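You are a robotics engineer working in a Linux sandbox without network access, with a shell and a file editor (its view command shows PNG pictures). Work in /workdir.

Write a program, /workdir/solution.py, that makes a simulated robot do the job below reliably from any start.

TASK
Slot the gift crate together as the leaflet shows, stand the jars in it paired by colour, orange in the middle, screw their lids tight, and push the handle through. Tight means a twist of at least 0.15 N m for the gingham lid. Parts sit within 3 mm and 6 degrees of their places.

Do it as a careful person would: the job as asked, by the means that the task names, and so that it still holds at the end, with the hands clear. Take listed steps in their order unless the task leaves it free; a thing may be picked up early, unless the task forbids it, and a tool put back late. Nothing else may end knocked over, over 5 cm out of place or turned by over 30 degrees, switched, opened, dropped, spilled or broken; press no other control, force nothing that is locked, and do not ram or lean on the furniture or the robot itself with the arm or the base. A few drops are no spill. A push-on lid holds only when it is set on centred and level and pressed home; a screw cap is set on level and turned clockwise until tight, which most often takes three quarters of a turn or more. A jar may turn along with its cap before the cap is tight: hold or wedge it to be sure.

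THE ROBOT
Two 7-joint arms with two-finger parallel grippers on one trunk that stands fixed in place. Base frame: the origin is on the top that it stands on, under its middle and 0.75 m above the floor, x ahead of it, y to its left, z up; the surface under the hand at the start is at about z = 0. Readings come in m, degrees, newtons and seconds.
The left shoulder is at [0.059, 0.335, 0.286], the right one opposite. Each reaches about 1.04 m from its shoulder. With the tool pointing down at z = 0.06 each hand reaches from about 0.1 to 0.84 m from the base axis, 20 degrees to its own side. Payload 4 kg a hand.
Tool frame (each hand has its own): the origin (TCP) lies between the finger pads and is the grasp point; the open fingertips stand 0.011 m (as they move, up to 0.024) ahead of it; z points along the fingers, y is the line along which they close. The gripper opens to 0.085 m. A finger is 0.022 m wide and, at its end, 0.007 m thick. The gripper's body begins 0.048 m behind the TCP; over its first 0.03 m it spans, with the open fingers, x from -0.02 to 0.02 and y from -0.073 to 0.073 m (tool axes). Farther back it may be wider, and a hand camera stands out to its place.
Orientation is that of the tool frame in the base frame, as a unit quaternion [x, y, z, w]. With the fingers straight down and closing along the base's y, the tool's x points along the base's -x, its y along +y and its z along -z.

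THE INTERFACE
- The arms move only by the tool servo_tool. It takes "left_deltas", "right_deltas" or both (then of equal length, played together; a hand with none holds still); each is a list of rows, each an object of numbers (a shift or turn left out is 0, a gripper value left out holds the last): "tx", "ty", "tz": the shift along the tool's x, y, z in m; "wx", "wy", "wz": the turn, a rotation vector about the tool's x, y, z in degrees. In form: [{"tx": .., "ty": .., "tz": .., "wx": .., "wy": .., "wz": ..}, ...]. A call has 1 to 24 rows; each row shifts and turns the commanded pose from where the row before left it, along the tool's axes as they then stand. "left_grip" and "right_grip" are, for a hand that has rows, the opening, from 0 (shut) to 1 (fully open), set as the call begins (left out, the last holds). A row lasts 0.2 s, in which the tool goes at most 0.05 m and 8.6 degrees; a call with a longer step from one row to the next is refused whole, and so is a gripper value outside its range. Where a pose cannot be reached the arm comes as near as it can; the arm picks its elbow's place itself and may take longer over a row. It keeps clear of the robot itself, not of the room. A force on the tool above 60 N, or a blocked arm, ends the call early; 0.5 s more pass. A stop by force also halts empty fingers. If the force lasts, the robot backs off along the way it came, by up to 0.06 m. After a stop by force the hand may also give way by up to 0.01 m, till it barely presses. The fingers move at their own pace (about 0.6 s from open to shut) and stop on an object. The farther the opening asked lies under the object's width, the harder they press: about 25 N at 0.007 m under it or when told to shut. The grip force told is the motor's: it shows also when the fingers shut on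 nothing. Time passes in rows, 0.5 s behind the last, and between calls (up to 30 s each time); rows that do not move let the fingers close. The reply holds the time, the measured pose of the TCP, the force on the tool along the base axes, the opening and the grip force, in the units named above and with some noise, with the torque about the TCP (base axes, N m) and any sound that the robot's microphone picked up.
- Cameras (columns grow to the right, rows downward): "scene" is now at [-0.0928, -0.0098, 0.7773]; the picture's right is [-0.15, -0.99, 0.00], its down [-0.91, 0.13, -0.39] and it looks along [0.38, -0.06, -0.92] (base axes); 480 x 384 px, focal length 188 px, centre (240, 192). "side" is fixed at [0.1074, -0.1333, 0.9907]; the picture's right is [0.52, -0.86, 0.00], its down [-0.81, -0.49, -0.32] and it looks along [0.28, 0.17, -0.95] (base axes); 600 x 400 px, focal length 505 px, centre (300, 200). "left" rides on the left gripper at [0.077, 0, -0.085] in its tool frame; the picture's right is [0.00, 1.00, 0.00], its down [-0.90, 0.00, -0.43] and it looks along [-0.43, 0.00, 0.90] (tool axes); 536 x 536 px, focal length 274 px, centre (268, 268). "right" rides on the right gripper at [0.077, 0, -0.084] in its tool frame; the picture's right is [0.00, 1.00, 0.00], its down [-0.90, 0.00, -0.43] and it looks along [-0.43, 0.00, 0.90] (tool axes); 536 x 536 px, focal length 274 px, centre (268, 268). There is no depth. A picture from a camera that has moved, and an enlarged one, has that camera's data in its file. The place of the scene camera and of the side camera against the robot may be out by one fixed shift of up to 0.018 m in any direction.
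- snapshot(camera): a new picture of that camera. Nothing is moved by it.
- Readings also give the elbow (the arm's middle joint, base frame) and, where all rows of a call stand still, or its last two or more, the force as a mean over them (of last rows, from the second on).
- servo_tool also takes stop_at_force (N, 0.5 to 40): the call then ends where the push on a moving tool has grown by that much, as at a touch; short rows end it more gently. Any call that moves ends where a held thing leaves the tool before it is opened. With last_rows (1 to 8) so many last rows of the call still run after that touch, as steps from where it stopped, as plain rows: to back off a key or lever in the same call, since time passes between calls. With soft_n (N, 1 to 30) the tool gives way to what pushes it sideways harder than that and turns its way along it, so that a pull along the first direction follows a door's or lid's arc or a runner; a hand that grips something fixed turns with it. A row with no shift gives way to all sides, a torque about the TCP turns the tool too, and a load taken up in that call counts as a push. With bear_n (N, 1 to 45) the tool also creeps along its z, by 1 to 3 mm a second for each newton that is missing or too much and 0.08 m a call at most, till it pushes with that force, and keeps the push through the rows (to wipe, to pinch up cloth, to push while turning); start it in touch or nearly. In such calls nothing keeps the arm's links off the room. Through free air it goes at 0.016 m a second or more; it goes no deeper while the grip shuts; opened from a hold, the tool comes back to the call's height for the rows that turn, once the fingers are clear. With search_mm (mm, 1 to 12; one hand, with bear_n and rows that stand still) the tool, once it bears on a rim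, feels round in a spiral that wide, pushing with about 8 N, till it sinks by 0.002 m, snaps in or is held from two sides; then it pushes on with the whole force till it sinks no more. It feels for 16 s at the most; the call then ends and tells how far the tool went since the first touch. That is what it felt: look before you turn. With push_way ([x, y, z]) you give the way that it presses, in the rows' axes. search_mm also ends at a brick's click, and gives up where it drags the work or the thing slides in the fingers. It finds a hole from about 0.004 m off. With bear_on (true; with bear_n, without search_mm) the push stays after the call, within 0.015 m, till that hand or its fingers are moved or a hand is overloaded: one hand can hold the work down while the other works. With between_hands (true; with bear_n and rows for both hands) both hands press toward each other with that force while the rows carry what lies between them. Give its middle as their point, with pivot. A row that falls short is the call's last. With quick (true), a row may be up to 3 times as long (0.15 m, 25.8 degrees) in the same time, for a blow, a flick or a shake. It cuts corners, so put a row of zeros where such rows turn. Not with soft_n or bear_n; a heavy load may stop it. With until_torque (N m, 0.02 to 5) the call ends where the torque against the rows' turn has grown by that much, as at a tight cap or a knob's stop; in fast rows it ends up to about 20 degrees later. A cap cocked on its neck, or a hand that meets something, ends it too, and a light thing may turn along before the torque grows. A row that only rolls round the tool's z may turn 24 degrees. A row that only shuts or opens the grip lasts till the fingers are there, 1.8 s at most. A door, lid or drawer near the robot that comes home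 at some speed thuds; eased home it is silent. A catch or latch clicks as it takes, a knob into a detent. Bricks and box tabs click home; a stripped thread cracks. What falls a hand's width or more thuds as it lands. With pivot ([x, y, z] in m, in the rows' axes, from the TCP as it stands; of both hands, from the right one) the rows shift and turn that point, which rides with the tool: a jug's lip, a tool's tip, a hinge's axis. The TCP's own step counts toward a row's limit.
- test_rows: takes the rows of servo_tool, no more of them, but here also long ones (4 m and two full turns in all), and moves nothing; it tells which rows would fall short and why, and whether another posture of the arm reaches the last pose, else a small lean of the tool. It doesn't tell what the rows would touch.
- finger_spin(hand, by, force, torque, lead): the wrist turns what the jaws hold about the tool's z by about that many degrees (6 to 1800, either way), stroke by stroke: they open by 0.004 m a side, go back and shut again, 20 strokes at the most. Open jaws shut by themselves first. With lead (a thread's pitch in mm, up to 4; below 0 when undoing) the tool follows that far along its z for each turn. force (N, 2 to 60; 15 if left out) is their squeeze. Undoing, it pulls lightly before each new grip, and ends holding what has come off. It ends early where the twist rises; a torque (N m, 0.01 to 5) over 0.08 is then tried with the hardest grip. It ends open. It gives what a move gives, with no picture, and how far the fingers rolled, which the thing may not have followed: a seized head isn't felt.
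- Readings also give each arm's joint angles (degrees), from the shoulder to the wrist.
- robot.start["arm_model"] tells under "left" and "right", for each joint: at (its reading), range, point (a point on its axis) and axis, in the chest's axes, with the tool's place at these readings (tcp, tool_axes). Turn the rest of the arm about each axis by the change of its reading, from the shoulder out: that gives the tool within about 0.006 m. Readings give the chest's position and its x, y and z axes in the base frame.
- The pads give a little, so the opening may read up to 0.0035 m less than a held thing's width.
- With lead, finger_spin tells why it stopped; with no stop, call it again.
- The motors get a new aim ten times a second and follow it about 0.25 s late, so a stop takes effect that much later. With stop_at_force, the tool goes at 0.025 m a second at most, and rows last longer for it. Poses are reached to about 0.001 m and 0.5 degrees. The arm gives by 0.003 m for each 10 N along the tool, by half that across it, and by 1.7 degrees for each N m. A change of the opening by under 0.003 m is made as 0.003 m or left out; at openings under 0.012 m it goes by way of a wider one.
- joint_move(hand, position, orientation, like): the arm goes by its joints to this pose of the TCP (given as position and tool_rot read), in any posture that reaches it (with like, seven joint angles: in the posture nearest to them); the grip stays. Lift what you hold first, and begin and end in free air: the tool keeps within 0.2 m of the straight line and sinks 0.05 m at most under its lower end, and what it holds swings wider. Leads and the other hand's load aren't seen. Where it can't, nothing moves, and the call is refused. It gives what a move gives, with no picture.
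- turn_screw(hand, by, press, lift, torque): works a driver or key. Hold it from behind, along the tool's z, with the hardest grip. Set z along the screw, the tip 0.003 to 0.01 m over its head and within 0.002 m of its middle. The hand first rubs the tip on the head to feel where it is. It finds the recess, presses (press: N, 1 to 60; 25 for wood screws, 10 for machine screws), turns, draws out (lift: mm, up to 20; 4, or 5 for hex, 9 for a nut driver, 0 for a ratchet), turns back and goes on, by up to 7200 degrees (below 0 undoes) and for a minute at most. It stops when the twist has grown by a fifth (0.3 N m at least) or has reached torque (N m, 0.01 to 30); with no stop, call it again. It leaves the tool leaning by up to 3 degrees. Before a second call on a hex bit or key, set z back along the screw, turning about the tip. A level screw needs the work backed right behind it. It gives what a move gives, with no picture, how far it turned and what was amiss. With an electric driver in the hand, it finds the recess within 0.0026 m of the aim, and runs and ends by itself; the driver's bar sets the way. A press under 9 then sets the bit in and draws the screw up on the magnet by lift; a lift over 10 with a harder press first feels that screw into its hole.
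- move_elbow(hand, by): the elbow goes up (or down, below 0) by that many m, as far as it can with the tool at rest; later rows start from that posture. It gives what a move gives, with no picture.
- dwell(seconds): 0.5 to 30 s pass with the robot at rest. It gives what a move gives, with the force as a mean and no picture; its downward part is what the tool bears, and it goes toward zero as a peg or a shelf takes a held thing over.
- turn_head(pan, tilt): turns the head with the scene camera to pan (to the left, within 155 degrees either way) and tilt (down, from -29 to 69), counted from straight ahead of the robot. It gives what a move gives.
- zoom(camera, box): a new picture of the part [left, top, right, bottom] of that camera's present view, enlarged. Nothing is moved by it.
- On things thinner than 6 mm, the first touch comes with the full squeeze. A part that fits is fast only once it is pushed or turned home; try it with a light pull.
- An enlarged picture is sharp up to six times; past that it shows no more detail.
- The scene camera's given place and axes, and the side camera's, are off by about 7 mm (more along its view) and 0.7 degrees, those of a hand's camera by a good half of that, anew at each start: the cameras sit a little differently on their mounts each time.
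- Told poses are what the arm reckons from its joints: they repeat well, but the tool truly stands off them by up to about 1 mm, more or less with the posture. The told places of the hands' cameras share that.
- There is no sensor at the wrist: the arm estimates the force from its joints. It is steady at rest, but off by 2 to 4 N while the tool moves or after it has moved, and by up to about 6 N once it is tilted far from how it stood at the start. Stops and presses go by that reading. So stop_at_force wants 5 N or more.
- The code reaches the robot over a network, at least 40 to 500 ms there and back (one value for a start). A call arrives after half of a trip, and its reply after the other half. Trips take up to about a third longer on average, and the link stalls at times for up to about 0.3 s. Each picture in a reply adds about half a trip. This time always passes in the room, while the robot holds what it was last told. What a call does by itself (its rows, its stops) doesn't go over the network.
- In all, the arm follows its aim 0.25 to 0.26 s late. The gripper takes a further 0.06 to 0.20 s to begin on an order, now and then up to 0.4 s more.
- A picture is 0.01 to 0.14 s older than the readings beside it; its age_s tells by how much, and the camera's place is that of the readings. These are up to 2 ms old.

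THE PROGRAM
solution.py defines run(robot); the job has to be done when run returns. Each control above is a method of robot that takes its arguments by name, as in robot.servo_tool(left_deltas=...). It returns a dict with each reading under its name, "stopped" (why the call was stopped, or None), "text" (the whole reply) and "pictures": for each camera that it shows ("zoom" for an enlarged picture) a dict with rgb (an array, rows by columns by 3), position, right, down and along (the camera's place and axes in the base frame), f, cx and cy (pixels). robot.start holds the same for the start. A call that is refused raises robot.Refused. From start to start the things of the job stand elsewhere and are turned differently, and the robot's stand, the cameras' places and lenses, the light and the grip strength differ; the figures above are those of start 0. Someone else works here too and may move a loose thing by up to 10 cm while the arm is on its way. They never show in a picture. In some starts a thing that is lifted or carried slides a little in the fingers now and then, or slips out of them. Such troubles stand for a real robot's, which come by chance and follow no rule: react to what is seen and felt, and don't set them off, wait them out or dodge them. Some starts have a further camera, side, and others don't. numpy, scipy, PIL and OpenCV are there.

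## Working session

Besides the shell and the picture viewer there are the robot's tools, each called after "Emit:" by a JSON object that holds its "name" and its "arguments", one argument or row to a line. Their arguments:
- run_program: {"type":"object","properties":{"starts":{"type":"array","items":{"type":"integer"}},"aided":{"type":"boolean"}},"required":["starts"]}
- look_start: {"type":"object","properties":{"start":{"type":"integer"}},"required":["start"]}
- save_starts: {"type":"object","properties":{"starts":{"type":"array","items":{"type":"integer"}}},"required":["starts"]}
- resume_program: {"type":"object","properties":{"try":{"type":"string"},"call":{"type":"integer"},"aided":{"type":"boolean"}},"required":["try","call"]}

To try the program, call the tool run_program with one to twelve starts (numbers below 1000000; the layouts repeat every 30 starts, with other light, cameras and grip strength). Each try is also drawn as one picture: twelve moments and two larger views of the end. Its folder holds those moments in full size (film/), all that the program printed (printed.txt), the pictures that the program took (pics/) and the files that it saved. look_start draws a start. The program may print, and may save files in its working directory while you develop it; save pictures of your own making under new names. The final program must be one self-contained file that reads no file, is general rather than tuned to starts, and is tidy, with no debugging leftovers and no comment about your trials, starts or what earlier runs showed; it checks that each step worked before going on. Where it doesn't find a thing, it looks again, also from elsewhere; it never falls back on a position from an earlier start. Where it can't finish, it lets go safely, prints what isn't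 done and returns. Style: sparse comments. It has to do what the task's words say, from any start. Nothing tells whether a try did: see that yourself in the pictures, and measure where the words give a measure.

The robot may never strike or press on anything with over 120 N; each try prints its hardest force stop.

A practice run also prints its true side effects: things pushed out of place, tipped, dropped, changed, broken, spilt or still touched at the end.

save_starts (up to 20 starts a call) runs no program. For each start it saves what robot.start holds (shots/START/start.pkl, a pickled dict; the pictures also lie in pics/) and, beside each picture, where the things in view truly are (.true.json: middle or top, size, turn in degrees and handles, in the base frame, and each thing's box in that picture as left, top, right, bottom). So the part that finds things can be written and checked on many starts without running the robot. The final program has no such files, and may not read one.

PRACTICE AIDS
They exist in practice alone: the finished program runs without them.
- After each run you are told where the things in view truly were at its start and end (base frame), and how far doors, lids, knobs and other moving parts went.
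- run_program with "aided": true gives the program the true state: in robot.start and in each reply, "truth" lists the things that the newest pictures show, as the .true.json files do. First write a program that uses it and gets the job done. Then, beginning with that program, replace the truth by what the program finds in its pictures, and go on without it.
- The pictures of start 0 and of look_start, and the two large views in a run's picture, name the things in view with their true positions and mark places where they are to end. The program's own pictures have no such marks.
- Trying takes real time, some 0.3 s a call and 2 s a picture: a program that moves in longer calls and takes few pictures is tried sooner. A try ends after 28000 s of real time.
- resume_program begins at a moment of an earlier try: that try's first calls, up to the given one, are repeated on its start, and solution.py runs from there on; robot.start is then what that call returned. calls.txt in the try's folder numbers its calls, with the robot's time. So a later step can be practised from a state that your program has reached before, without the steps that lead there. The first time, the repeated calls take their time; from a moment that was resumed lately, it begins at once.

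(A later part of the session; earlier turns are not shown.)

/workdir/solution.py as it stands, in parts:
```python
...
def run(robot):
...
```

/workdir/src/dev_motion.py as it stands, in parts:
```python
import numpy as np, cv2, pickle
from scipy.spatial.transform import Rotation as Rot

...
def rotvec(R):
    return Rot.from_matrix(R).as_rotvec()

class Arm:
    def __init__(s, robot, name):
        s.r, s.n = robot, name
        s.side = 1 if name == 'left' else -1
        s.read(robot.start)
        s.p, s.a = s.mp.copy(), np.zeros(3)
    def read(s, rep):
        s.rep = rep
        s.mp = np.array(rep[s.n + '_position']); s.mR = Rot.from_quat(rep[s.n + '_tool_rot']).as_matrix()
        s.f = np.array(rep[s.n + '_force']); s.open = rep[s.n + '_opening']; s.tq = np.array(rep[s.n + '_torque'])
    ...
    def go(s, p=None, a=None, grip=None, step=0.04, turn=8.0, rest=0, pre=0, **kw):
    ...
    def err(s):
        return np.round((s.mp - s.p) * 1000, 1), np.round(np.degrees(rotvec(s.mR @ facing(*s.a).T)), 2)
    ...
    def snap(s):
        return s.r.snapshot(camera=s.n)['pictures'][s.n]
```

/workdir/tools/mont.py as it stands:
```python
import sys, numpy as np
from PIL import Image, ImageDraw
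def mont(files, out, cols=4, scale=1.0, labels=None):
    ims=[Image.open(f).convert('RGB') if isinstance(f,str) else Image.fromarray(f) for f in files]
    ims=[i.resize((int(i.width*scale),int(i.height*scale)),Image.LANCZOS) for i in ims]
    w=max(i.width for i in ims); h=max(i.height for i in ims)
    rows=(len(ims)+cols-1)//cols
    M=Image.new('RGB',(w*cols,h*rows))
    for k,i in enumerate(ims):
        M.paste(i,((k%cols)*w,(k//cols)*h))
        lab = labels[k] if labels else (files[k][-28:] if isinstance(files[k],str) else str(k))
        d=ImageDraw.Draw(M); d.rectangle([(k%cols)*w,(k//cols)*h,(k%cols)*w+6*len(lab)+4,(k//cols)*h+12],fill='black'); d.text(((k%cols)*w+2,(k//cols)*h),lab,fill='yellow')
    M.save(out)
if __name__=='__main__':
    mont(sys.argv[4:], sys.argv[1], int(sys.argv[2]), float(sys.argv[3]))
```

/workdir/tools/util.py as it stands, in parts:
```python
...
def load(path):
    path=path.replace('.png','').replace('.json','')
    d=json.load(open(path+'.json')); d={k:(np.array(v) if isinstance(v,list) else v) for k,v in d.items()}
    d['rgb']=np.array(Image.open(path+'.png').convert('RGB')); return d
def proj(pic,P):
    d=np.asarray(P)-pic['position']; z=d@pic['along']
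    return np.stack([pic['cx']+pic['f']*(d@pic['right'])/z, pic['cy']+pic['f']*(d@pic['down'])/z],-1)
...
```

View /workdir/v/m0.png

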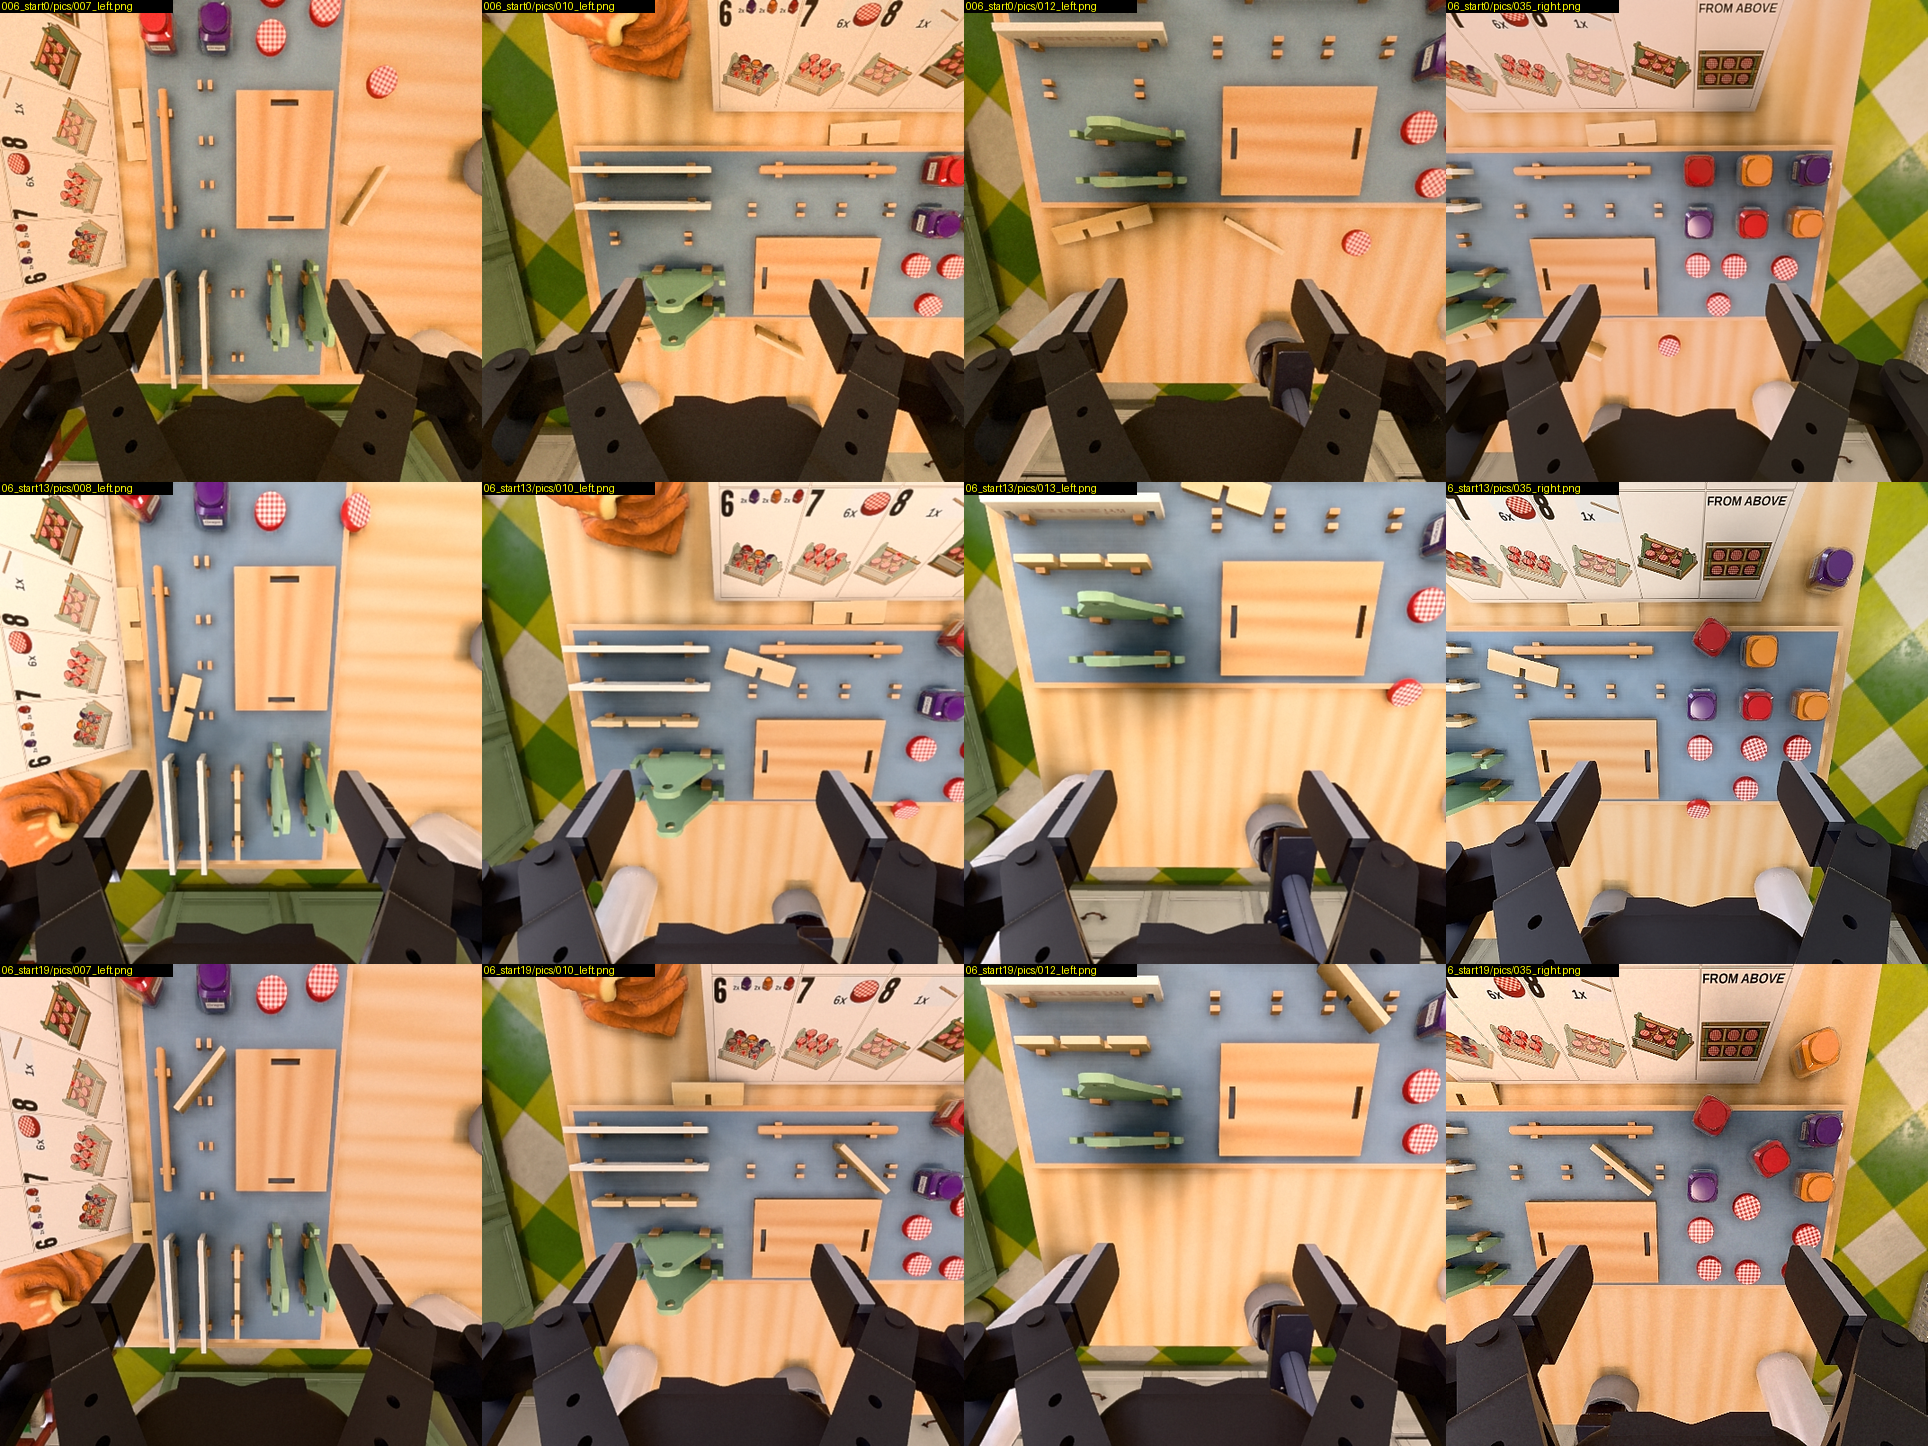

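```bash
cd /workdir && cat > src/a_geom.py <<'EOF'
import cv2
import numpy as np
from scipy.spatial import ConvexHull
from scipy.spatial.transform import Rotation

MM = 1e-3
DOWN = np.diag([-1.0, 1.0, -1.0])
UP = np.array([0.0, 0.0, 1.0])


# ---------------------------------------------------------------- geometry

def rot(axis, degrees):
    return Rotation.from_euler(axis, degrees, degrees=True).as_matrix()


def spin(vector):
    return Rotation.from_rotvec(vector).as_matrix()


def spin_of(R):
    return Rotation.from_matrix(R).as_rotvec()


def pose(p=(0, 0, 0), R=np.eye(3)):
    T = np.eye(4)
    T[:3, :3], T[:3, 3] = R, p
    return T


def inverse(T):
    return pose(-T[:3, :3].T @ T[:3, 3], T[:3, :3].T)


def apply(T, points):
    return np.asarray(points, float) @ T[:3, :3].T + T[:3, 3]


def unit(v):
    return v / np.maximum(np.linalg.norm(v, axis=-1, keepdims=True), 1e-12)


def wrap(angle, period=360.0):
    return (angle + period / 2) % period - period / 2


def heading(v):
    return np.degrees(np.arctan2(v[1], v[0]))


def angle_between(a, b):
    return np.degrees(np.arccos(np.clip(unit(a) @ unit(b), -1, 1)))


def facing(yaw, pitch=0.0, roll=0.0):
    return rot('z', yaw) @ rot('y', pitch) @ rot('x', roll) @ DOWN


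def angles_of(R, near):
    angles = Rotation.from_matrix(R @ DOWN).as_euler('ZYX', degrees=True)
    angles[0] = near + wrap(angles[0] - near)
    return angles


class Solid:
    """A union of convex pieces, each given by its corners."""

    def __init__(self, pieces):
        self.pieces = [np.asarray(piece, float) for piece in pieces]
        self.planes = [np.unique(ConvexHull(piece).equations.round(7), axis=0) for piece in self.pieces]
        self.corners = np.vstack(self.pieces)
        self.reach = np.linalg.norm(self.corners, axis=1).max()

    def distance(self, points):
        return np.min([(points @ eq[:, :3].T + eq[:, 3]).max(1) for eq in self.planes], axis=0)

    def hides(self, points, eye, grow):
        hidden = np.zeros(len(points), bool)
        for eq in self.planes:
            at_point = points @ eq[:, :3].T + eq[:, 3] - grow
            slope = eq[:, :3] @ eye + eq[:, 3] - grow - at_point
            cross = -at_point / np.where(np.abs(slope) < 1e-12, 1e-12, slope)
            enter = np.where(slope <= -1e-12, cross, 0).max(1)
            leave = np.where(slope > -1e-12, cross, 1).min(1)
            hidden |= np.maximum(enter, 0) < np.minimum(leave, 1)
        return hidden


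def extrude(polygon, thickness):
    return np.array([(x, y, z) for y in (-thickness / 2, thickness / 2) for x, z in polygon], float)


def box(x, y, z):
    return np.array([(a, b, c) for a in x for b in y for c in z], float)


def panel(x0, x1, z0, z1, top=0.0, bottom=0.0):
    lower = [(x0, z0 + bottom), (x0 + bottom, z0), (x1 - bottom, z0), (x1, z0 + bottom)]
    upper = [(x1, z1 - top), (x1 - top, z1), (x0 + top, z1), (x0, z1 - top)]
    return (lower if bottom else lower[1:3]) + (upper if top else upper[1:3])


def both_sides(polygon):
    return [polygon, [(-x, z) for x, z in reversed(polygon)]]


def ring(radius, z, count=32):
    a = np.arange(count) * 2 * np.pi / count
    return np.c_[radius * np.cos(a), radius * np.sin(a), np.full(count, z)]


def rounded_square(half, corner, z, count=32):
    circle = ring(corner, z, count) @ rot('z', 180 / count)
    return circle + np.sign(circle) * [half - corner, half - corner, 0]


class Plate(Solid):
    """A flat part: x along it, y through it, z up, origin in its middle. Outlines are in mm, anticlockwise."""

    def __init__(self, name, polygons, thickness=8.0):
        every = np.vstack(polygons)
        polygons = [(np.array(p, float) - (every.min(0) + every.max(0)) / 2) * MM for p in polygons]
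        self.name, self.thickness = name, thickness * MM
        self.length, self.height = np.ptp(every, axis=0) * MM
        super().__init__([extrude(p, self.thickness) for p in polygons])
        rows = []
        across = np.array([0.0, 1.0, 0.0])
        for polygon in polygons:
            a = np.insert(polygon, 1, 0, axis=1)
            b = np.roll(a, -1, axis=0)
            span = np.linalg.norm(b - a, axis=1)
            way = unit(b - a)
            out = np.cross(across, way)
            for k in range(len(a)):
                line = a[k] + np.outer(np.arange(0.25 * MM, span[k], 0.5 * MM), way[k])
                free = np.r_[0, self.distance(line + 0.3 * MM * out[k]) > 0, 0]
                for i, j in np.flatnonzero(np.diff(free)).reshape(-1, 2):
                    size = (j - i) * 0.5 * MM
                    count = int(np.ceil(size / (9 * MM)))
                    for n in range(count * (size > 3 * MM)):
                        middle = a[k] + way[k] * (i * 0.5 * MM + size * (n + 0.5) / count)
                        for s in (-1, 1):
                            rows.append([*(middle + across * s * self.thickness / 2), *(way[k] * size / count * 0.35),
                                         *(across * s), *out[k], 20 * MM, self.thickness])
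                beside = [a[k] + 0.5 * MM * way[k] + 0.3 * MM * out[k], a[k] - 0.5 * MM * way[k - 1] + 0.3 * MM * out[k - 1]]
                if (self.distance(np.array(beside)) > 0).all():
                    rows.append([*a[k], *(across * self.thickness * 0.3), *out[k - 1], *out[k], span[k - 1], span[k]])
        rows = np.array(rows)
        self.middles, self.halves = rows[:, :3], rows[:, 3:6]
        self.normals, self.widths = rows[:, 6:12].reshape(-1, 2, 3), rows[:, 12:]

    def edges(self, view, T):
        """Visible edge stubs: middles, half lengths and the side on which the part's colour lies (none here)."""
        eye = apply(inverse(T), view.eye)
        sight = eye - self.middles
        cosine = np.einsum('nkj,nj->nk', self.normals, unit(sight))
        pixels = self.widths * cosine * view.f / np.linalg.norm(sight, axis=1)[:, None]
        outline = (cosine.max(1) > 0) & (cosine.min(1) <= 0)
        crease = (pixels.min(1) > 2.5) & (np.einsum('nj,nj->n', *self.normals.transpose(1, 0, 2)) < 0.9)
        keep = np.flatnonzero(outline | crease)
        keep = keep[~self.hides(self.middles[keep], eye, -0.05 * MM)]
        return apply(T, self.middles[keep]), self.halves[keep] @ T[:3, :3].T, np.zeros(len(keep))


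END = Plate('end', [panel(-20, 20, 0, 11, bottom=1.5), panel(-70, 70, 11, 30),
                    *both_sides(panel(60.5, 70, 30, 49, top=1.5)),
                    [(-51.5, 30), (51.5, 30), (51.5, 49), (17.3, 104), (-17.3, 104), (-51.5, 49)],
                    [(-17.3, 104), (17.3, 104), (16, 118.7), (11, 124.2), (4, 126), (-4, 126), (-11, 124.2), (-16, 118.7)]])
SIDE = Plate('side', [panel(-98, 98, 19, 38), panel(-79.5, 79.5, 0, 19, bottom=1.5),
                      *both_sides(panel(88.5, 98, 0, 19, bottom=1.5))])
LONG = Plate('long divider', [panel(-79, 79, 0, 15), panel(-23.5, 23.5, 15, 30, top=1.5),
                              *both_sides(panel(32.5, 79, 15, 30, top=1.5))])
SHORT = Plate('short divider', [panel(-51, 51, 15, 30), *both_sides(panel(4.5, 51, 0, 15, bottom=1.5))])
BASE = Plate('base', [panel(-79.5, 79.5, -70, 70), *both_sides(panel(88.5, 100, -70, 70)),
                      *both_sides(panel(79.5, 88.5, 20.5, 70)), *both_sides(panel(79.5, 88.5, -70, -20.5))], 12.0)


# ---------------------------------------------------------------- gripper

def linkage(opening):
    """The finger's joint (y, z in mm, tool frame) for an opening in m."""
    y = opening / 2 / MM + 7.6
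    return y, -77.0 + np.sqrt(57.15 ** 2 - (y - 12.7) ** 2)


def tip_reach(opening):
    return (linkage(opening)[1] + 44.6) * MM


def bar(a, b, radius, half_width):
    disc = ring(radius, 0, 8)[:, :2]
    return np.array([(x, y, z) for x in (-half_width, half_width) for y, z in np.vstack([disc + a, disc + b])])


def gripper(opening, cache={}):
    key = round(opening / MM)
    if key not in cache:
        inner = key / 2
        y, z = linkage(key * MM)
        tip = z + 44.6
        swing = np.arcsin((y - 12.7) / 57.15)
        knuckle = np.array([30.6, -82.5]) + 31.7 * np.array([np.sin(swing + 0.97), np.cos(swing + 0.97)])
        outer = np.array([y + 17.7, z - 6.2])
        finger = [box((-11, 11), (inner, inner + 6.5), (tip - 37.5, tip)),
                  box((-7.5, 7.5), (inner + 6.5, inner + 12.8), (z, tip - 6.3)),
                  bar((y, z), outer, 6.2, 13.5), bar(outer, knuckle, 6.2, 13.5), bar(knuckle, (30.6, -82.5), 7, 6),
                  bar((y, z), (12.7, -77), 6.2, 13.5), bar((0.7 * y + 3.8, 0.7 * z - 23), (12.7, -77), 6.2, 19.5)]
        palm = np.vstack([box((-15, 15), (-21, 21), (-47, -48)), box((-15, 15), (-42, 42), (-78, -100))])
        body = [palm, np.vstack([ring(38, -95, 12), ring(38, -150, 12)]), np.vstack([ring(58, -150, 12), ring(58, -340, 12)]),
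                box((-56, -29), (-13, 13), (-135, -79))]
        cache[key] = Solid([p * MM for p in finger + [p * [1, -1, 1] for p in finger] + body])
    return cache[key]
EOF
cat > src/b_fit.py <<'EOF'


# ---------------------------------------------------------------- pictures and model fitting

class Mount:
    """How a hand camera truly sits, relative to where it is told to be."""

    def __init__(self):
        self.error = np.eye(4)


class View:
    def __init__(self, picture, mount, tool, opening):
        self.rgb = np.ascontiguousarray(picture['rgb'][..., :3]).astype(np.float32)
        axes = np.array([picture['right'], picture['down'], picture['along']], float).T
        self.told = pose(picture['position'], Rotation.from_matrix(axes).as_matrix())
        self.f, self.centre = picture['f'], np.array([picture['cx'], picture['cy']]) - 0.5
        self.size = np.array(self.rgb.shape[1::-1])
        self.mount, self.tool, self.opening = mount, tool, opening
        self.layers = {}

    @property
    def frame(self):
        return self.told @ self.mount.error

    @property
    def eye(self):
        return self.frame[:3, 3]

    def project(self, points):
        local = apply(inverse(self.frame), points)
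        return self.centre + self.f * local[..., :2] / np.maximum(local[..., 2:], 1e-3)

    def on_level(self, pixels, z):
        rays = np.insert((np.asarray(pixels, float) - self.centre) / self.f, 2, 1, axis=-1) @ self.frame[:3, :3].T
        return self.eye + rays * (z - self.eye[2]) / np.minimum(rays[..., 2:], -1e-3)

    def sees(self, points, others=(), border=4):
        pixels = self.project(points)
        seen = ((pixels > border) & (pixels < self.size - 1 - border)).all(1)
        for solid, T, grow in [(gripper(self.opening), self.tool, 0.8 * MM)] + [(s, T, -0.2 * MM) for s, T in others]:
            if seen.any():
                back = inverse(T)
                seen[seen] = ~solid.hides(apply(back, points[seen]), apply(back, self.eye), grow)
        return seen

    def layer(self, function):
        if function not in self.layers:
            image = function(self.rgb).astype(np.float32)
            self.layers[function] = image.reshape(*self.rgb.shape[:2], -1)
        return self.layers[function]


def sample(image, pixels):
    maps = pixels.reshape(len(pixels), -1, 2).astype(np.float32)
    values = cv2.remap(image, maps, None, cv2.INTER_LINEAR, borderMode=cv2.BORDER_REPLICATE)
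    return values.reshape(*pixels.shape[:-1], -1)


def shade(rgb):
    lab = cv2.cvtColor(cv2.GaussianBlur(rgb, (0, 0), 0.6) / 255, cv2.COLOR_RGB2Lab)
    return lab * [1.0, 1.3, 1.3]


def find_edges(view, model, T, reach, others=()):
    """Match the model's visible edges to the picture within reach pixels."""
    points, halves, inside = model.edges(view, T)
    if len(points):
        along = (view.project(points + halves) - view.project(points - halves)) / 2
        keep = view.sees(points, others) & (np.linalg.norm(along, axis=1) > 0.5)
        points, along, inside = points[keep], along[keep], inside[keep]
    if not len(points):
        return None
    pixels = view.project(points)
    normal = unit(along[:, ::-1] * [1, -1])
    steps = np.arange(-np.ceil(reach * 2) - 2, np.ceil(reach * 2) + 3) / 2
    grid = (pixels[:, None, None] + steps[:, None, None] * normal[:, None, None]
            + np.linspace(-1, 1, 5)[:, None] * along[:, None, None])
    profile = sample(view.layer(getattr(model, 'tint', shade)), grid).mean(2)
    slope = profile[:, 2:] - profile[:, :-2]
    strength = np.where(inside[:, None] == 0, np.linalg.norm(slope, axis=2), slope[..., 0] * inside[:, None])
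    left, middle, right = strength[:, :-2], strength[:, 1:-1], strength[:, 2:]
    offsets = steps[2:-2]
    merit = np.where((middle >= left) & (middle > right), np.sqrt(np.maximum(middle, 0)), 0)
    best = np.argmax(merit * np.exp(-0.7 * (offsets / reach) ** 2), axis=1)
    rows = np.arange(len(points))
    a, b, c = left[rows, best], middle[rows, best], right[rows, best]
    shift = offsets[best] + 0.25 * np.clip((a - c) / np.minimum(a - 2 * b + c, -1e-6), -1, 1)
    weight = np.clip((merit[rows, best] ** 2 - 0.7) / 2.5, 0, 1)
    return dict(points=points, normal=normal, target=pixels + shift[:, None] * normal, shift=shift, weight=weight)


def fit(model, T, views, free, reach=(6, 4, 2.5, 1.5, 1.5), others=(), axes=np.eye(3), mount=None):
    """Refine a pose on edges. free: expected error along and about the axes, in mm and degrees.

    With a mount, the camera's seat is refined too. Returns the pose and the share of edges that agree with it."""
    sigma = np.maximum(np.r_[np.array(free[:3]) * MM, np.radians(free[3:])], 1e-7)
    if mount:
        sigma = np.r_[sigma, [5 * MM] * 3, [0.01] * 3]
    start, T = T, T.copy()
    for pixels in reach:
        found = [(view, find_edges(view, model, T, pixels, others)) for view in views]
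        found = [(view, e, apply(inverse(T), e['points'])) for view, e in found if e]
        if not found:
            return T, 0.0
        for _ in range(3):
            state = np.r_[(T[:3, 3] - start[:3, 3]) @ axes, spin_of(T[:3, :3] @ start[:3, :3].T) @ axes]
            if mount:
                state = np.r_[state, mount.error[:3, 3], spin_of(mount.error[:3, :3])]
            normal, push = np.diag(sigma ** -2), -state / sigma ** 2
            for view, e, local in found:
                frame, points = view.frame, apply(T, local)
                seen = apply(inverse(frame), points)
                miss = ((view.project(points) - e['target']) * e['normal']).sum(1)
                pull = np.c_[e['normal'], -(e['normal'] * seen[:, :2]).sum(1) / seen[:, 2]] * view.f / seen[:, 2:]
                world = pull @ frame[:3, :3].T
                J = np.c_[world @ axes, np.cross(points - T[:3, 3], world) @ axes]
                if mount:
                    J = np.c_[J, -pull, -np.cross(seen, pull)]
                weight = e['weight'] / (1 + (miss / (0.3 * pixels)) ** 2) ** 2 / (0.4 * pixels) ** 2
                normal, push = normal + J.T @ (J * weight[:, None]), push - J.T @ (miss * weight)
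            step = np.linalg.solve(normal, push)
            T = pose(T[:3, 3] + axes @ step[:3], spin(axes @ step[3:6]) @ T[:3, :3])
            if mount:
                mount.error = mount.error @ pose(step[6:9], spin(step[9:]))
    return T, agreement(model, T, views, others)


def agreement(model, T, views, others=(), within=1.0):
    found = [e for e in (find_edges(view, model, T, 2.0, others) for view in views) if e]
    marks = np.concatenate([e['weight'] * np.exp(-0.5 * (e['shift'] / within) ** 2) for e in found] + [np.zeros(3)])
    return marks.mean()
EOF
cat > tools/dev.py <<'EOF'
import sys, glob, json, pickle, os, re
sys.path.insert(0,'/workdir/tools')
import numpy as np, cv2
from util import load, save
from mont import mont
np.set_printoptions(precision=4, suppress=True, linewidth=170)
for f in sorted(glob.glob('/workdir/src/[a-c]_*.py')):
    exec(compile(open(f).read(), f, 'exec'))
def start_mount(run, hand):
    s=int(run.split('start')[-1].strip('/'))
    pic=load(f'{run}/pics/000_{hand}')
    d=pickle.load(open(f'/workdir/shots/{s}/start.pkl','rb'))
    tool=pose(d[hand+'_position'],Rotation.from_quat(d[hand+'_tool_rot']).as_matrix())
    v=View(pic,Mount(),tool,0.085)
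    return inverse(tool)@v.told
def load_views(run, hand, mount=None, opening=0.085):
    mount=mount or Mount(); M=start_mount(run,hand); out=[]
    for f in sorted(glob.glob(f'{run}/pics/*_{hand}.png'))[1:]:
        v=View(load(f),mount,None,opening); v.tool=v.told@inverse(M); v.file=f; out.append(v)
    return out
def draw(view, items, scale=2, reach=2.0, crop=None, others=()):
    im=cv2.resize(view.rgb.astype(np.uint8),None,fx=scale,fy=scale,interpolation=cv2.INTER_CUBIC)
    S=lambda u:tuple(np.round(((u+0.5)*scale-0.5)*16).astype(int))
    allp=[]
    for model,T in items:
        P,H,_=model.edges(view,T)
        if not len(P): continue
        k=view.sees(P,others)
        for p,h in zip(P[k],H[k]):
            cv2.line(im,S(view.project(p-h)),S(view.project(p+h)),(0,255,0),1,cv2.LINE_AA,4)
        allp.append(view.project(P))
    if crop and allp:
        u=(np.vstack(allp)*scale); c=np.clip((u.min(0)+u.max(0))/2,crop/2,np.array(im.shape[1::-1])-crop/2).astype(int)
        im=im[c[1]-crop//2:c[1]+crop//2,c[0]-crop//2:c[0]+crop//2]
    return im
def draw_solid(im, view, solid, T, scale=2, col=(0,255,255)):
    for p in solid.pieces:
        P=apply(T,p)
        if (apply(inverse(view.frame),P)[:,2]<0.005).any(): continue
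        h=cv2.convexHull(((view.project(P)+0.5)*scale-0.5).astype(np.float32))
        cv2.polylines(im,[np.round(h*16).astype(np.int32)],True,col,1,cv2.LINE_AA,4)
    return im
def truth(s):
    seen={}
    for f in glob.glob(f'/workdir/shots/{s%30}/pics/*.true.json'):
        for t in json.load(open(f))['things']: seen[(t['name'],tuple(t['centre']))]=t
    return list(seen.values())
EOF
cat > /tmp/t.py <<'EOF'
exec(open('/workdir/tools/dev.py').read())
import time
for s in range(0,40,3):
    d=pickle.load(open(f'/workdir/shots/{s}/start.pkl','rb'))
    for hand in ('left',):
        tool=pose(d[hand+'_position'],Rotation.from_quat(d[hand+'_tool_rot']).as_matrix())
        M=inverse(tool)@View(d['pictures'][hand],Mount(),tool,0.085).told
        print(s,M[:3,3],M[:3,2],M[:3,0],d['pictures'][hand]['f'])
ims=[]
for s in (0,13,14,19):
  for hand in ('left','right'):
    vs=load_views(f'runs/006_start{s}',hand)
    m=vs[0].mount
    T=pose([0.24 if s==14 else 0.34,0,0.015],rot('z',90)@rot('x',90))
    t0=time.time()
    T,q=fit(BASE,T,vs[4:],(10,10,5,0,0,3),reach=(10,8,5,3,2,1.5,1.5),mount=m)
    r=np.concatenate([(lambda e:e['shift'][e['weight']>0.5])(find_edges(v,BASE,T,1.5)) for v in vs[4:]])
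    print(s,hand,T[:3,3]*1000,round(heading(T[:3,0]),2),round(q,2),m.error[:3,3]*1000,np.degrees(spin_of(m.error[:3,:3])),np.median(abs(r)).round(3),round(time.time()-t0,2))
    if s in (13,) and hand=='left':
        ims=[draw_solid(draw(v,[(BASE,T)]),v,gripper(0.085),v.tool) for v in vs[5:7]]
mont(ims,'v/m0.png',2,0.9)
EOF
python3 /tmp/t.py
```

```text
0 [ 0.0765  0.0006 -0.0843] [-0.4289 -0.0006  0.9033] [-0.0014  1.     -0.0001] 274.2
3 [ 0.0769  0.0003 -0.0839] [-0.4301 -0.0006  0.9028] [0.0014 1.     0.0013] 274.2
6 [ 0.0772 -0.0001 -0.0842] [-0.4287  0.0013  0.9035] [ 0.0022  1.     -0.0004] 274.2
9 [ 0.0772 -0.0001 -0.084 ] [-0.4312 -0.0007  0.9023] [-0.001   1.      0.0003] 274.2
12 [ 0.0765 -0.0005 -0.084 ] [-0.4311 -0.0012  0.9023] [-0.0007  1.      0.0009] 274.2
15 [ 0.0771 -0.0004 -0.0842] [-0.4295  0.0016  0.9031] [ 0.0017  1.     -0.001 ] 274.2
18 [ 0.0768 -0.0002 -0.0841] [-0.4316 -0.001   0.9021] [-0.0026  1.     -0.0001] 274.2
21 [ 0.0771 -0.0003 -0.0845] [-0.431   0.0019  0.9024] [ 0.0014  1.     -0.0014] 274.2
24 [ 0.0774  0.0003 -0.084 ] [-0.4315 -0.0003  0.9021] [-0.0011  1.     -0.0002] 274.2
27 [ 0.0769  0.0005 -0.0845] [-0.4308  0.0007  0.9025] [ 0.0005  1.     -0.0006] 274.2
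30 [ 0.0762 -0.0003 -0.084 ] [-0.4295 -0.0004  0.9031] [-0.0003  1.      0.0003] 274.2
33 [ 0.0768 -0.0005 -0.0839] [-0.4307 -0.0003  0.9025] [0.0005 1.     0.0005] 274.2
36 [ 0.0765 -0.0001 -0.0841] [-0.4317 -0.001   0.902 ] [-0.      1.      0.0011] 274.2
39 [ 0.0769  0.0002 -0.084 ] [-0.4303 -0.0011  0.9027] [0.0007 1.     0.0016] 274.2
0 left [339.605    0.4735  14.5729] 89.6 0.95 [-1.4276  1.3022 -6.9059] [-0.0916 -0.3999  0.0707] 0.114 0.28
0 right [340.0811   0.6275  15.4187] 89.9 0.96 [ 2.4231 -0.9273 -5.0465] [-0.2697 -0.2215  0.342 ] 0.138 0.15
13 left [340.6425  -0.3485  14.3796] 89.87 0.93 [-0.4241 -1.1147  6.116 ] [-0.2819 -0.3533  0.0423] 0.124 0.15
13 right [340.5153  -0.775   15.3441] 89.7 0.97 [-0.8692  2.9437  2.5086] [ 0.033  -0.0537  0.1931] 0.129 0.16
14 left [240.3404   0.6404  14.1859] 89.92 0.87 [ 1.3596 -4.1893 -3.7724] [ 0.0546  0.3071 -0.0457] 0.23 0.13
14 right [239.928    1.1713  13.2304] 89.51 0.89 [-1.9131  1.7584 -0.9705] [ 0.0156 -0.8311  0.6969] 0.124 0.14
19 left [339.3034  -0.2161  14.7335] 90.16 0.95 [0.1063 1.7431 0.8408] [-0.4242 -0.1618 -0.3606] 0.134 0.15
19 right [339.4297  -0.3446  19.5263] 90.11 0.51 [-0.4298  6.1658  0.7557] [0.2898 0.3908 0.0273] 0.163 0.14
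```

View /workdir/v/m0.png

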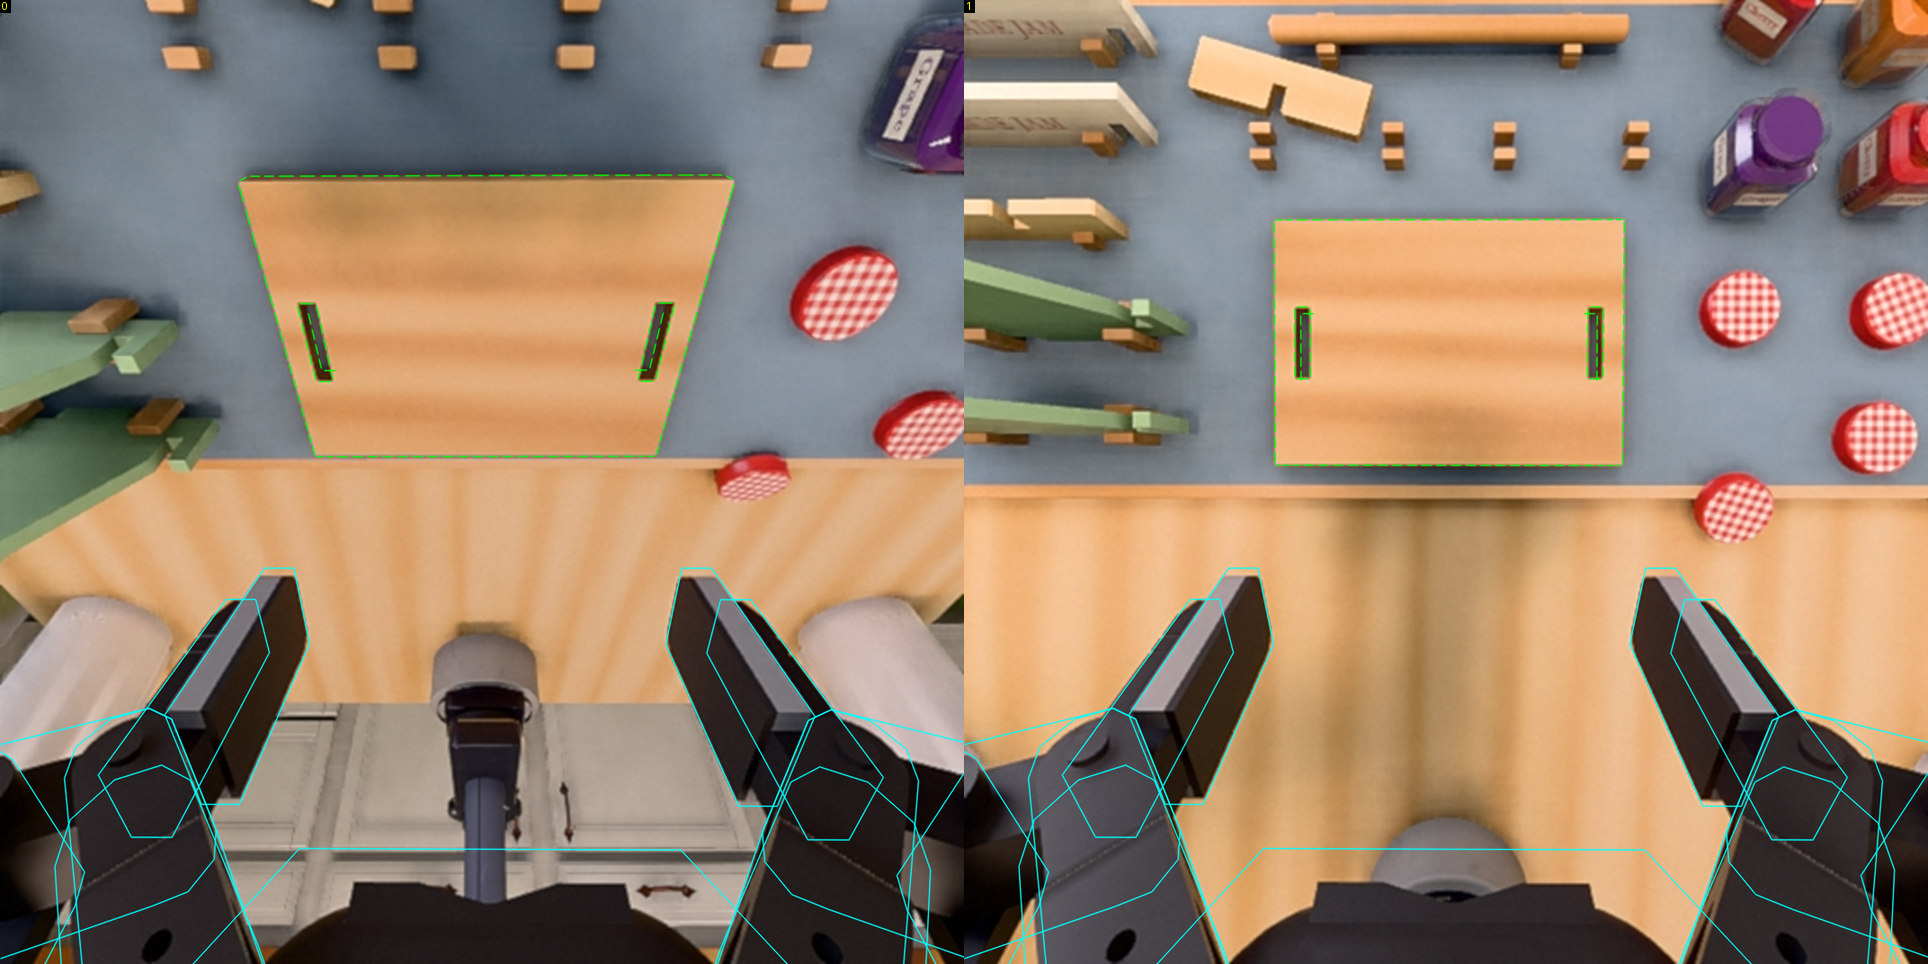

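```bash
cd /workdir && python3 - <<'EOF'
s=open('src/dev_motion.py').read()
s=s.replace("s.p, s.a = s.mp.copy(), np.zeros(3)","""s.p = s.mp.copy()
        az = np.degrees(np.arctan2(s.mp[1] - 0.335 * s.side, s.mp[0] - 0.059))
        near = az + s.side * (160 - robot.start[name + '_joint angles'][6])
        s.a = Rot.from_matrix(s.mR @ DOWN).as_euler('ZYX', degrees=True)
        s.a[0] += 360 * np.round((near - s.a[0]) / 360)""")
s=s.replace("import numpy as np, cv2, pickle\n","import numpy as np, cv2, pickle, builtins\ndef print(*a):\n    with open('log.txt', 'a') as f: builtins.print(*a, file=f)\n")
s+='''
    def settle(s):
        for k in range(3):
            e = s.p - s.mp; w = rotvec(s.mR.T @ facing(*s.a))
            if np.abs(e).max() < 0.00035 and np.abs(w).max() < 0.004: break
            t = s.mR.T @ e
            row = dict(zip(('tx', 'ty', 'tz', 'wx', 'wy', 'wz'), map(float, [*t, *np.degrees(w)])))
            s.read(s.r.servo_tool(**{s.n + '_deltas': [row, {'tx': 0.0}, {'tx': 0.0}]}))
            print('  settle', k, (e * 1000).round(1), np.degrees(w).round(2), s.err())
    def say(s, tag):
        print(tag, 't', s.rep['time_s'], s.mp, s.err(), 'F', s.f, 'T', s.tq, 'open', s.open, s.rep[s.n + '_gripper_force'])
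'''
open('src/dev_motion.py','w').write(s)
EOF
cat src/dev_motion.py > solution.py; cat >> solution.py <<'EOF'

def tr(A, name):
    print([(t['centre'], t['yaw'], t['tilt']) for t in A.rep['truth'] if name in t['name']])

def move_part(A, name, c, z, yaw, c2, z2, yaw2, hi, drop, wide=0.022, rel=0.016):
    A.go([*A.p[:2], max(hi, A.p[2])])
    A.go([*c, hi], yaw, grip=wide)
    A.go([*c, z + 0.025], rest=2); A.settle()
    A.go([*c, z], step=0.01, rest=1)
    A.go(grip=0.0); A.say(name + ' gripped')
    A.go([*c, z + 0.03], step=0.01)
    A.go([*c, hi])
    A.go([*c2, hi], yaw2)
    A.go([*c2, z2 + drop + 0.004], rest=2); A.settle(); A.say(name + ' above')
    rep = A.r.snapshot(camera=A.n); pic = rep['pictures'][A.n]
    print('keys', [k for k in rep if k != 'pictures'][:6], 'mount', A.mR.T @ (np.array(pic['position']) - A.mp))
    ok = A.go([*c2, z2 - 0.004], step=0.002, stop_at_force=8); A.say(name + ' down')
    A.go(rest=2); A.say(name + ' rest')
    A.go(grip=rel)
    A.go([*A.p[:2], A.p[2] + 0.03], step=0.01)
    A.go([*A.p[:2], hi])
    tr(A, name)

def run(robot):
    L, R = Arm(robot, 'left'), Arm(robot, 'right')
    R.go([0.42, -0.42, 0.33], -60)
    move_part(L, 'end', (0.348, 0.22), 0.133, 90, (0.34, -0.084), 0.134, 180, 0.29, 0.011)
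    move_part(L, 'end', (0.292, 0.22), 0.133, 90, (0.34, 0.084), 0.134, 180, 0.29, 0.011)
    move_part(L, 'side', (0.463, 0.27), 0.049, 90, (0.284, 0), 0.061, 90, 0.2, 0.038)
    move_part(L, 'side', (0.515, 0.27), 0.049, 90, (0.396, 0), 0.061, 90, 0.2, 0.038)
    move_part(L, 'long', (0.408, 0.27), 0.047, 90, (0.34, 0), 0.059, 90, 0.2, 0.085)
    move_part(L, 'short', (0.455, 0.07 - 0.03), 0.049, 90, (0.37, -0.028), 0.061, 180, 0.2, 0.038)
    move_part(L, 'short', (0.455, -0.07 - 0.03), 0.049, 90, (0.37, 0.028), 0.061, 180, 0.2, 0.038)
    L.snap()
    L.go([0.42, 0.42, 0.33], 60)
    for c, yaw, c2 in [((0.513, -0.17), -90, (0.312, 0.056)), ((0.437, -0.25), -90, (0.368, 0.056)), ((0.437, -0.33), -90, (0.312, 0)),
                       ((0.533, -0.238), -67, (0.368, 0)), ((0.437, -0.17), -90, (0.312, -0.056)), ((0.513, -0.33), -90, (0.368, -0.056))]:
        move_part(R, 'jar', c, 0.009 + 0.043 + 0.022, yaw, c2, 0.021 + 0.043 + 0.022, -90, 0.215, 0.045, wide=0.05, rel=0.042)
    R.snap()
EOF
```

```text
(no output)
```

Emit:
{"name": "run_program", "arguments": {
  "starts": [4],
  "aided": true
}}

```text
start 4: the program ran to its end; ended at 489 s after 274 calls; force stops 0; side effects: none; picture: runs/007_start4/film.png
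truly, at the start (base frame, m): crate end middle [0.348, 0.22, 0.072], turned -90.0 degrees; crate side middle [0.515, 0.27, 0.028], turned -90.0 degrees; short divider middle [0.455, 0.07, 0.024], turned -90.0 degrees; crate end middle [0.292, 0.22, 0.072], turned -90.0 degrees; crate side middle [0.463, 0.27, 0.028], turned -90.0 degrees; short divider middle [0.455, -0.07, 0.024], turned -90.0 degrees; long divider middle [0.408, 0.27, 0.024], turned -90.0 degrees; little cherry jam jar middle [0.513, -0.17, 0.035], turned -90.0 degrees; little cherry jam jar middle [0.437, -0.25, 0.035], turned -90.0 degrees; little apricot jam jar middle [0.533, -0.238, 0.035], turned -67.0 degrees; little apricot jam jar middle [0.437, -0.33, 0.035], turned -90.0 degrees; little grape jam jar middle [0.513, -0.33, 0.035], turned -90.0 degrees; little grape jam jar middle [0.437, -0.17, 0.035], turned -90.0 degrees; crate handle middle [0.515, 0.0, 0.023], turned 0.0 degrees; gingham lid middle [0.36, -0.155, 0.015], turned -143.0 degrees; gingham lid middle [0.196, -0.176, 0.006], turned 12.0 degrees
truly, at the end (base frame, m): crate end middle [0.341, -0.084, 0.073], turned 0.0 degrees; crate side middle [0.397, -0.001, 0.04], turned -90.0 degrees; short divider middle [0.341, -0.028, 0.036], turned 0.0 degrees; crate end middle [0.341, 0.084, 0.073], turned 0.0 degrees; crate side middle [0.284, 0.0, 0.04], turned -90.0 degrees; short divider middle [0.341, 0.027, 0.036], turned 0.0 degrees; long divider middle [0.341, 0.0, 0.036], turned -90.0 degrees; little cherry jam jar middle [0.312, 0.056, 0.047], turned -90.0 degrees; little cherry jam jar middle [0.367, 0.056, 0.047], turned -90.0 degrees; little apricot jam jar middle [0.367, -0.001, 0.047], turned -90.0 degrees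; little apricot jam jar middle [0.311, 0.0, 0.047], turned -90.0 degrees; little grape jam jar middle [0.368, -0.057, 0.047], turned -90.0 degrees; little grape jam jar middle [0.311, -0.056, 0.047], turned -90.0 degrees; crate handle middle [0.515, 0.0, 0.023], turned 0.0 degrees; gingham lid middle [0.36, -0.155, 0.015], turned -143.0 degrees; gingham lid middle [0.196, -0.176, 0.006], turned 12.0 degrees
```

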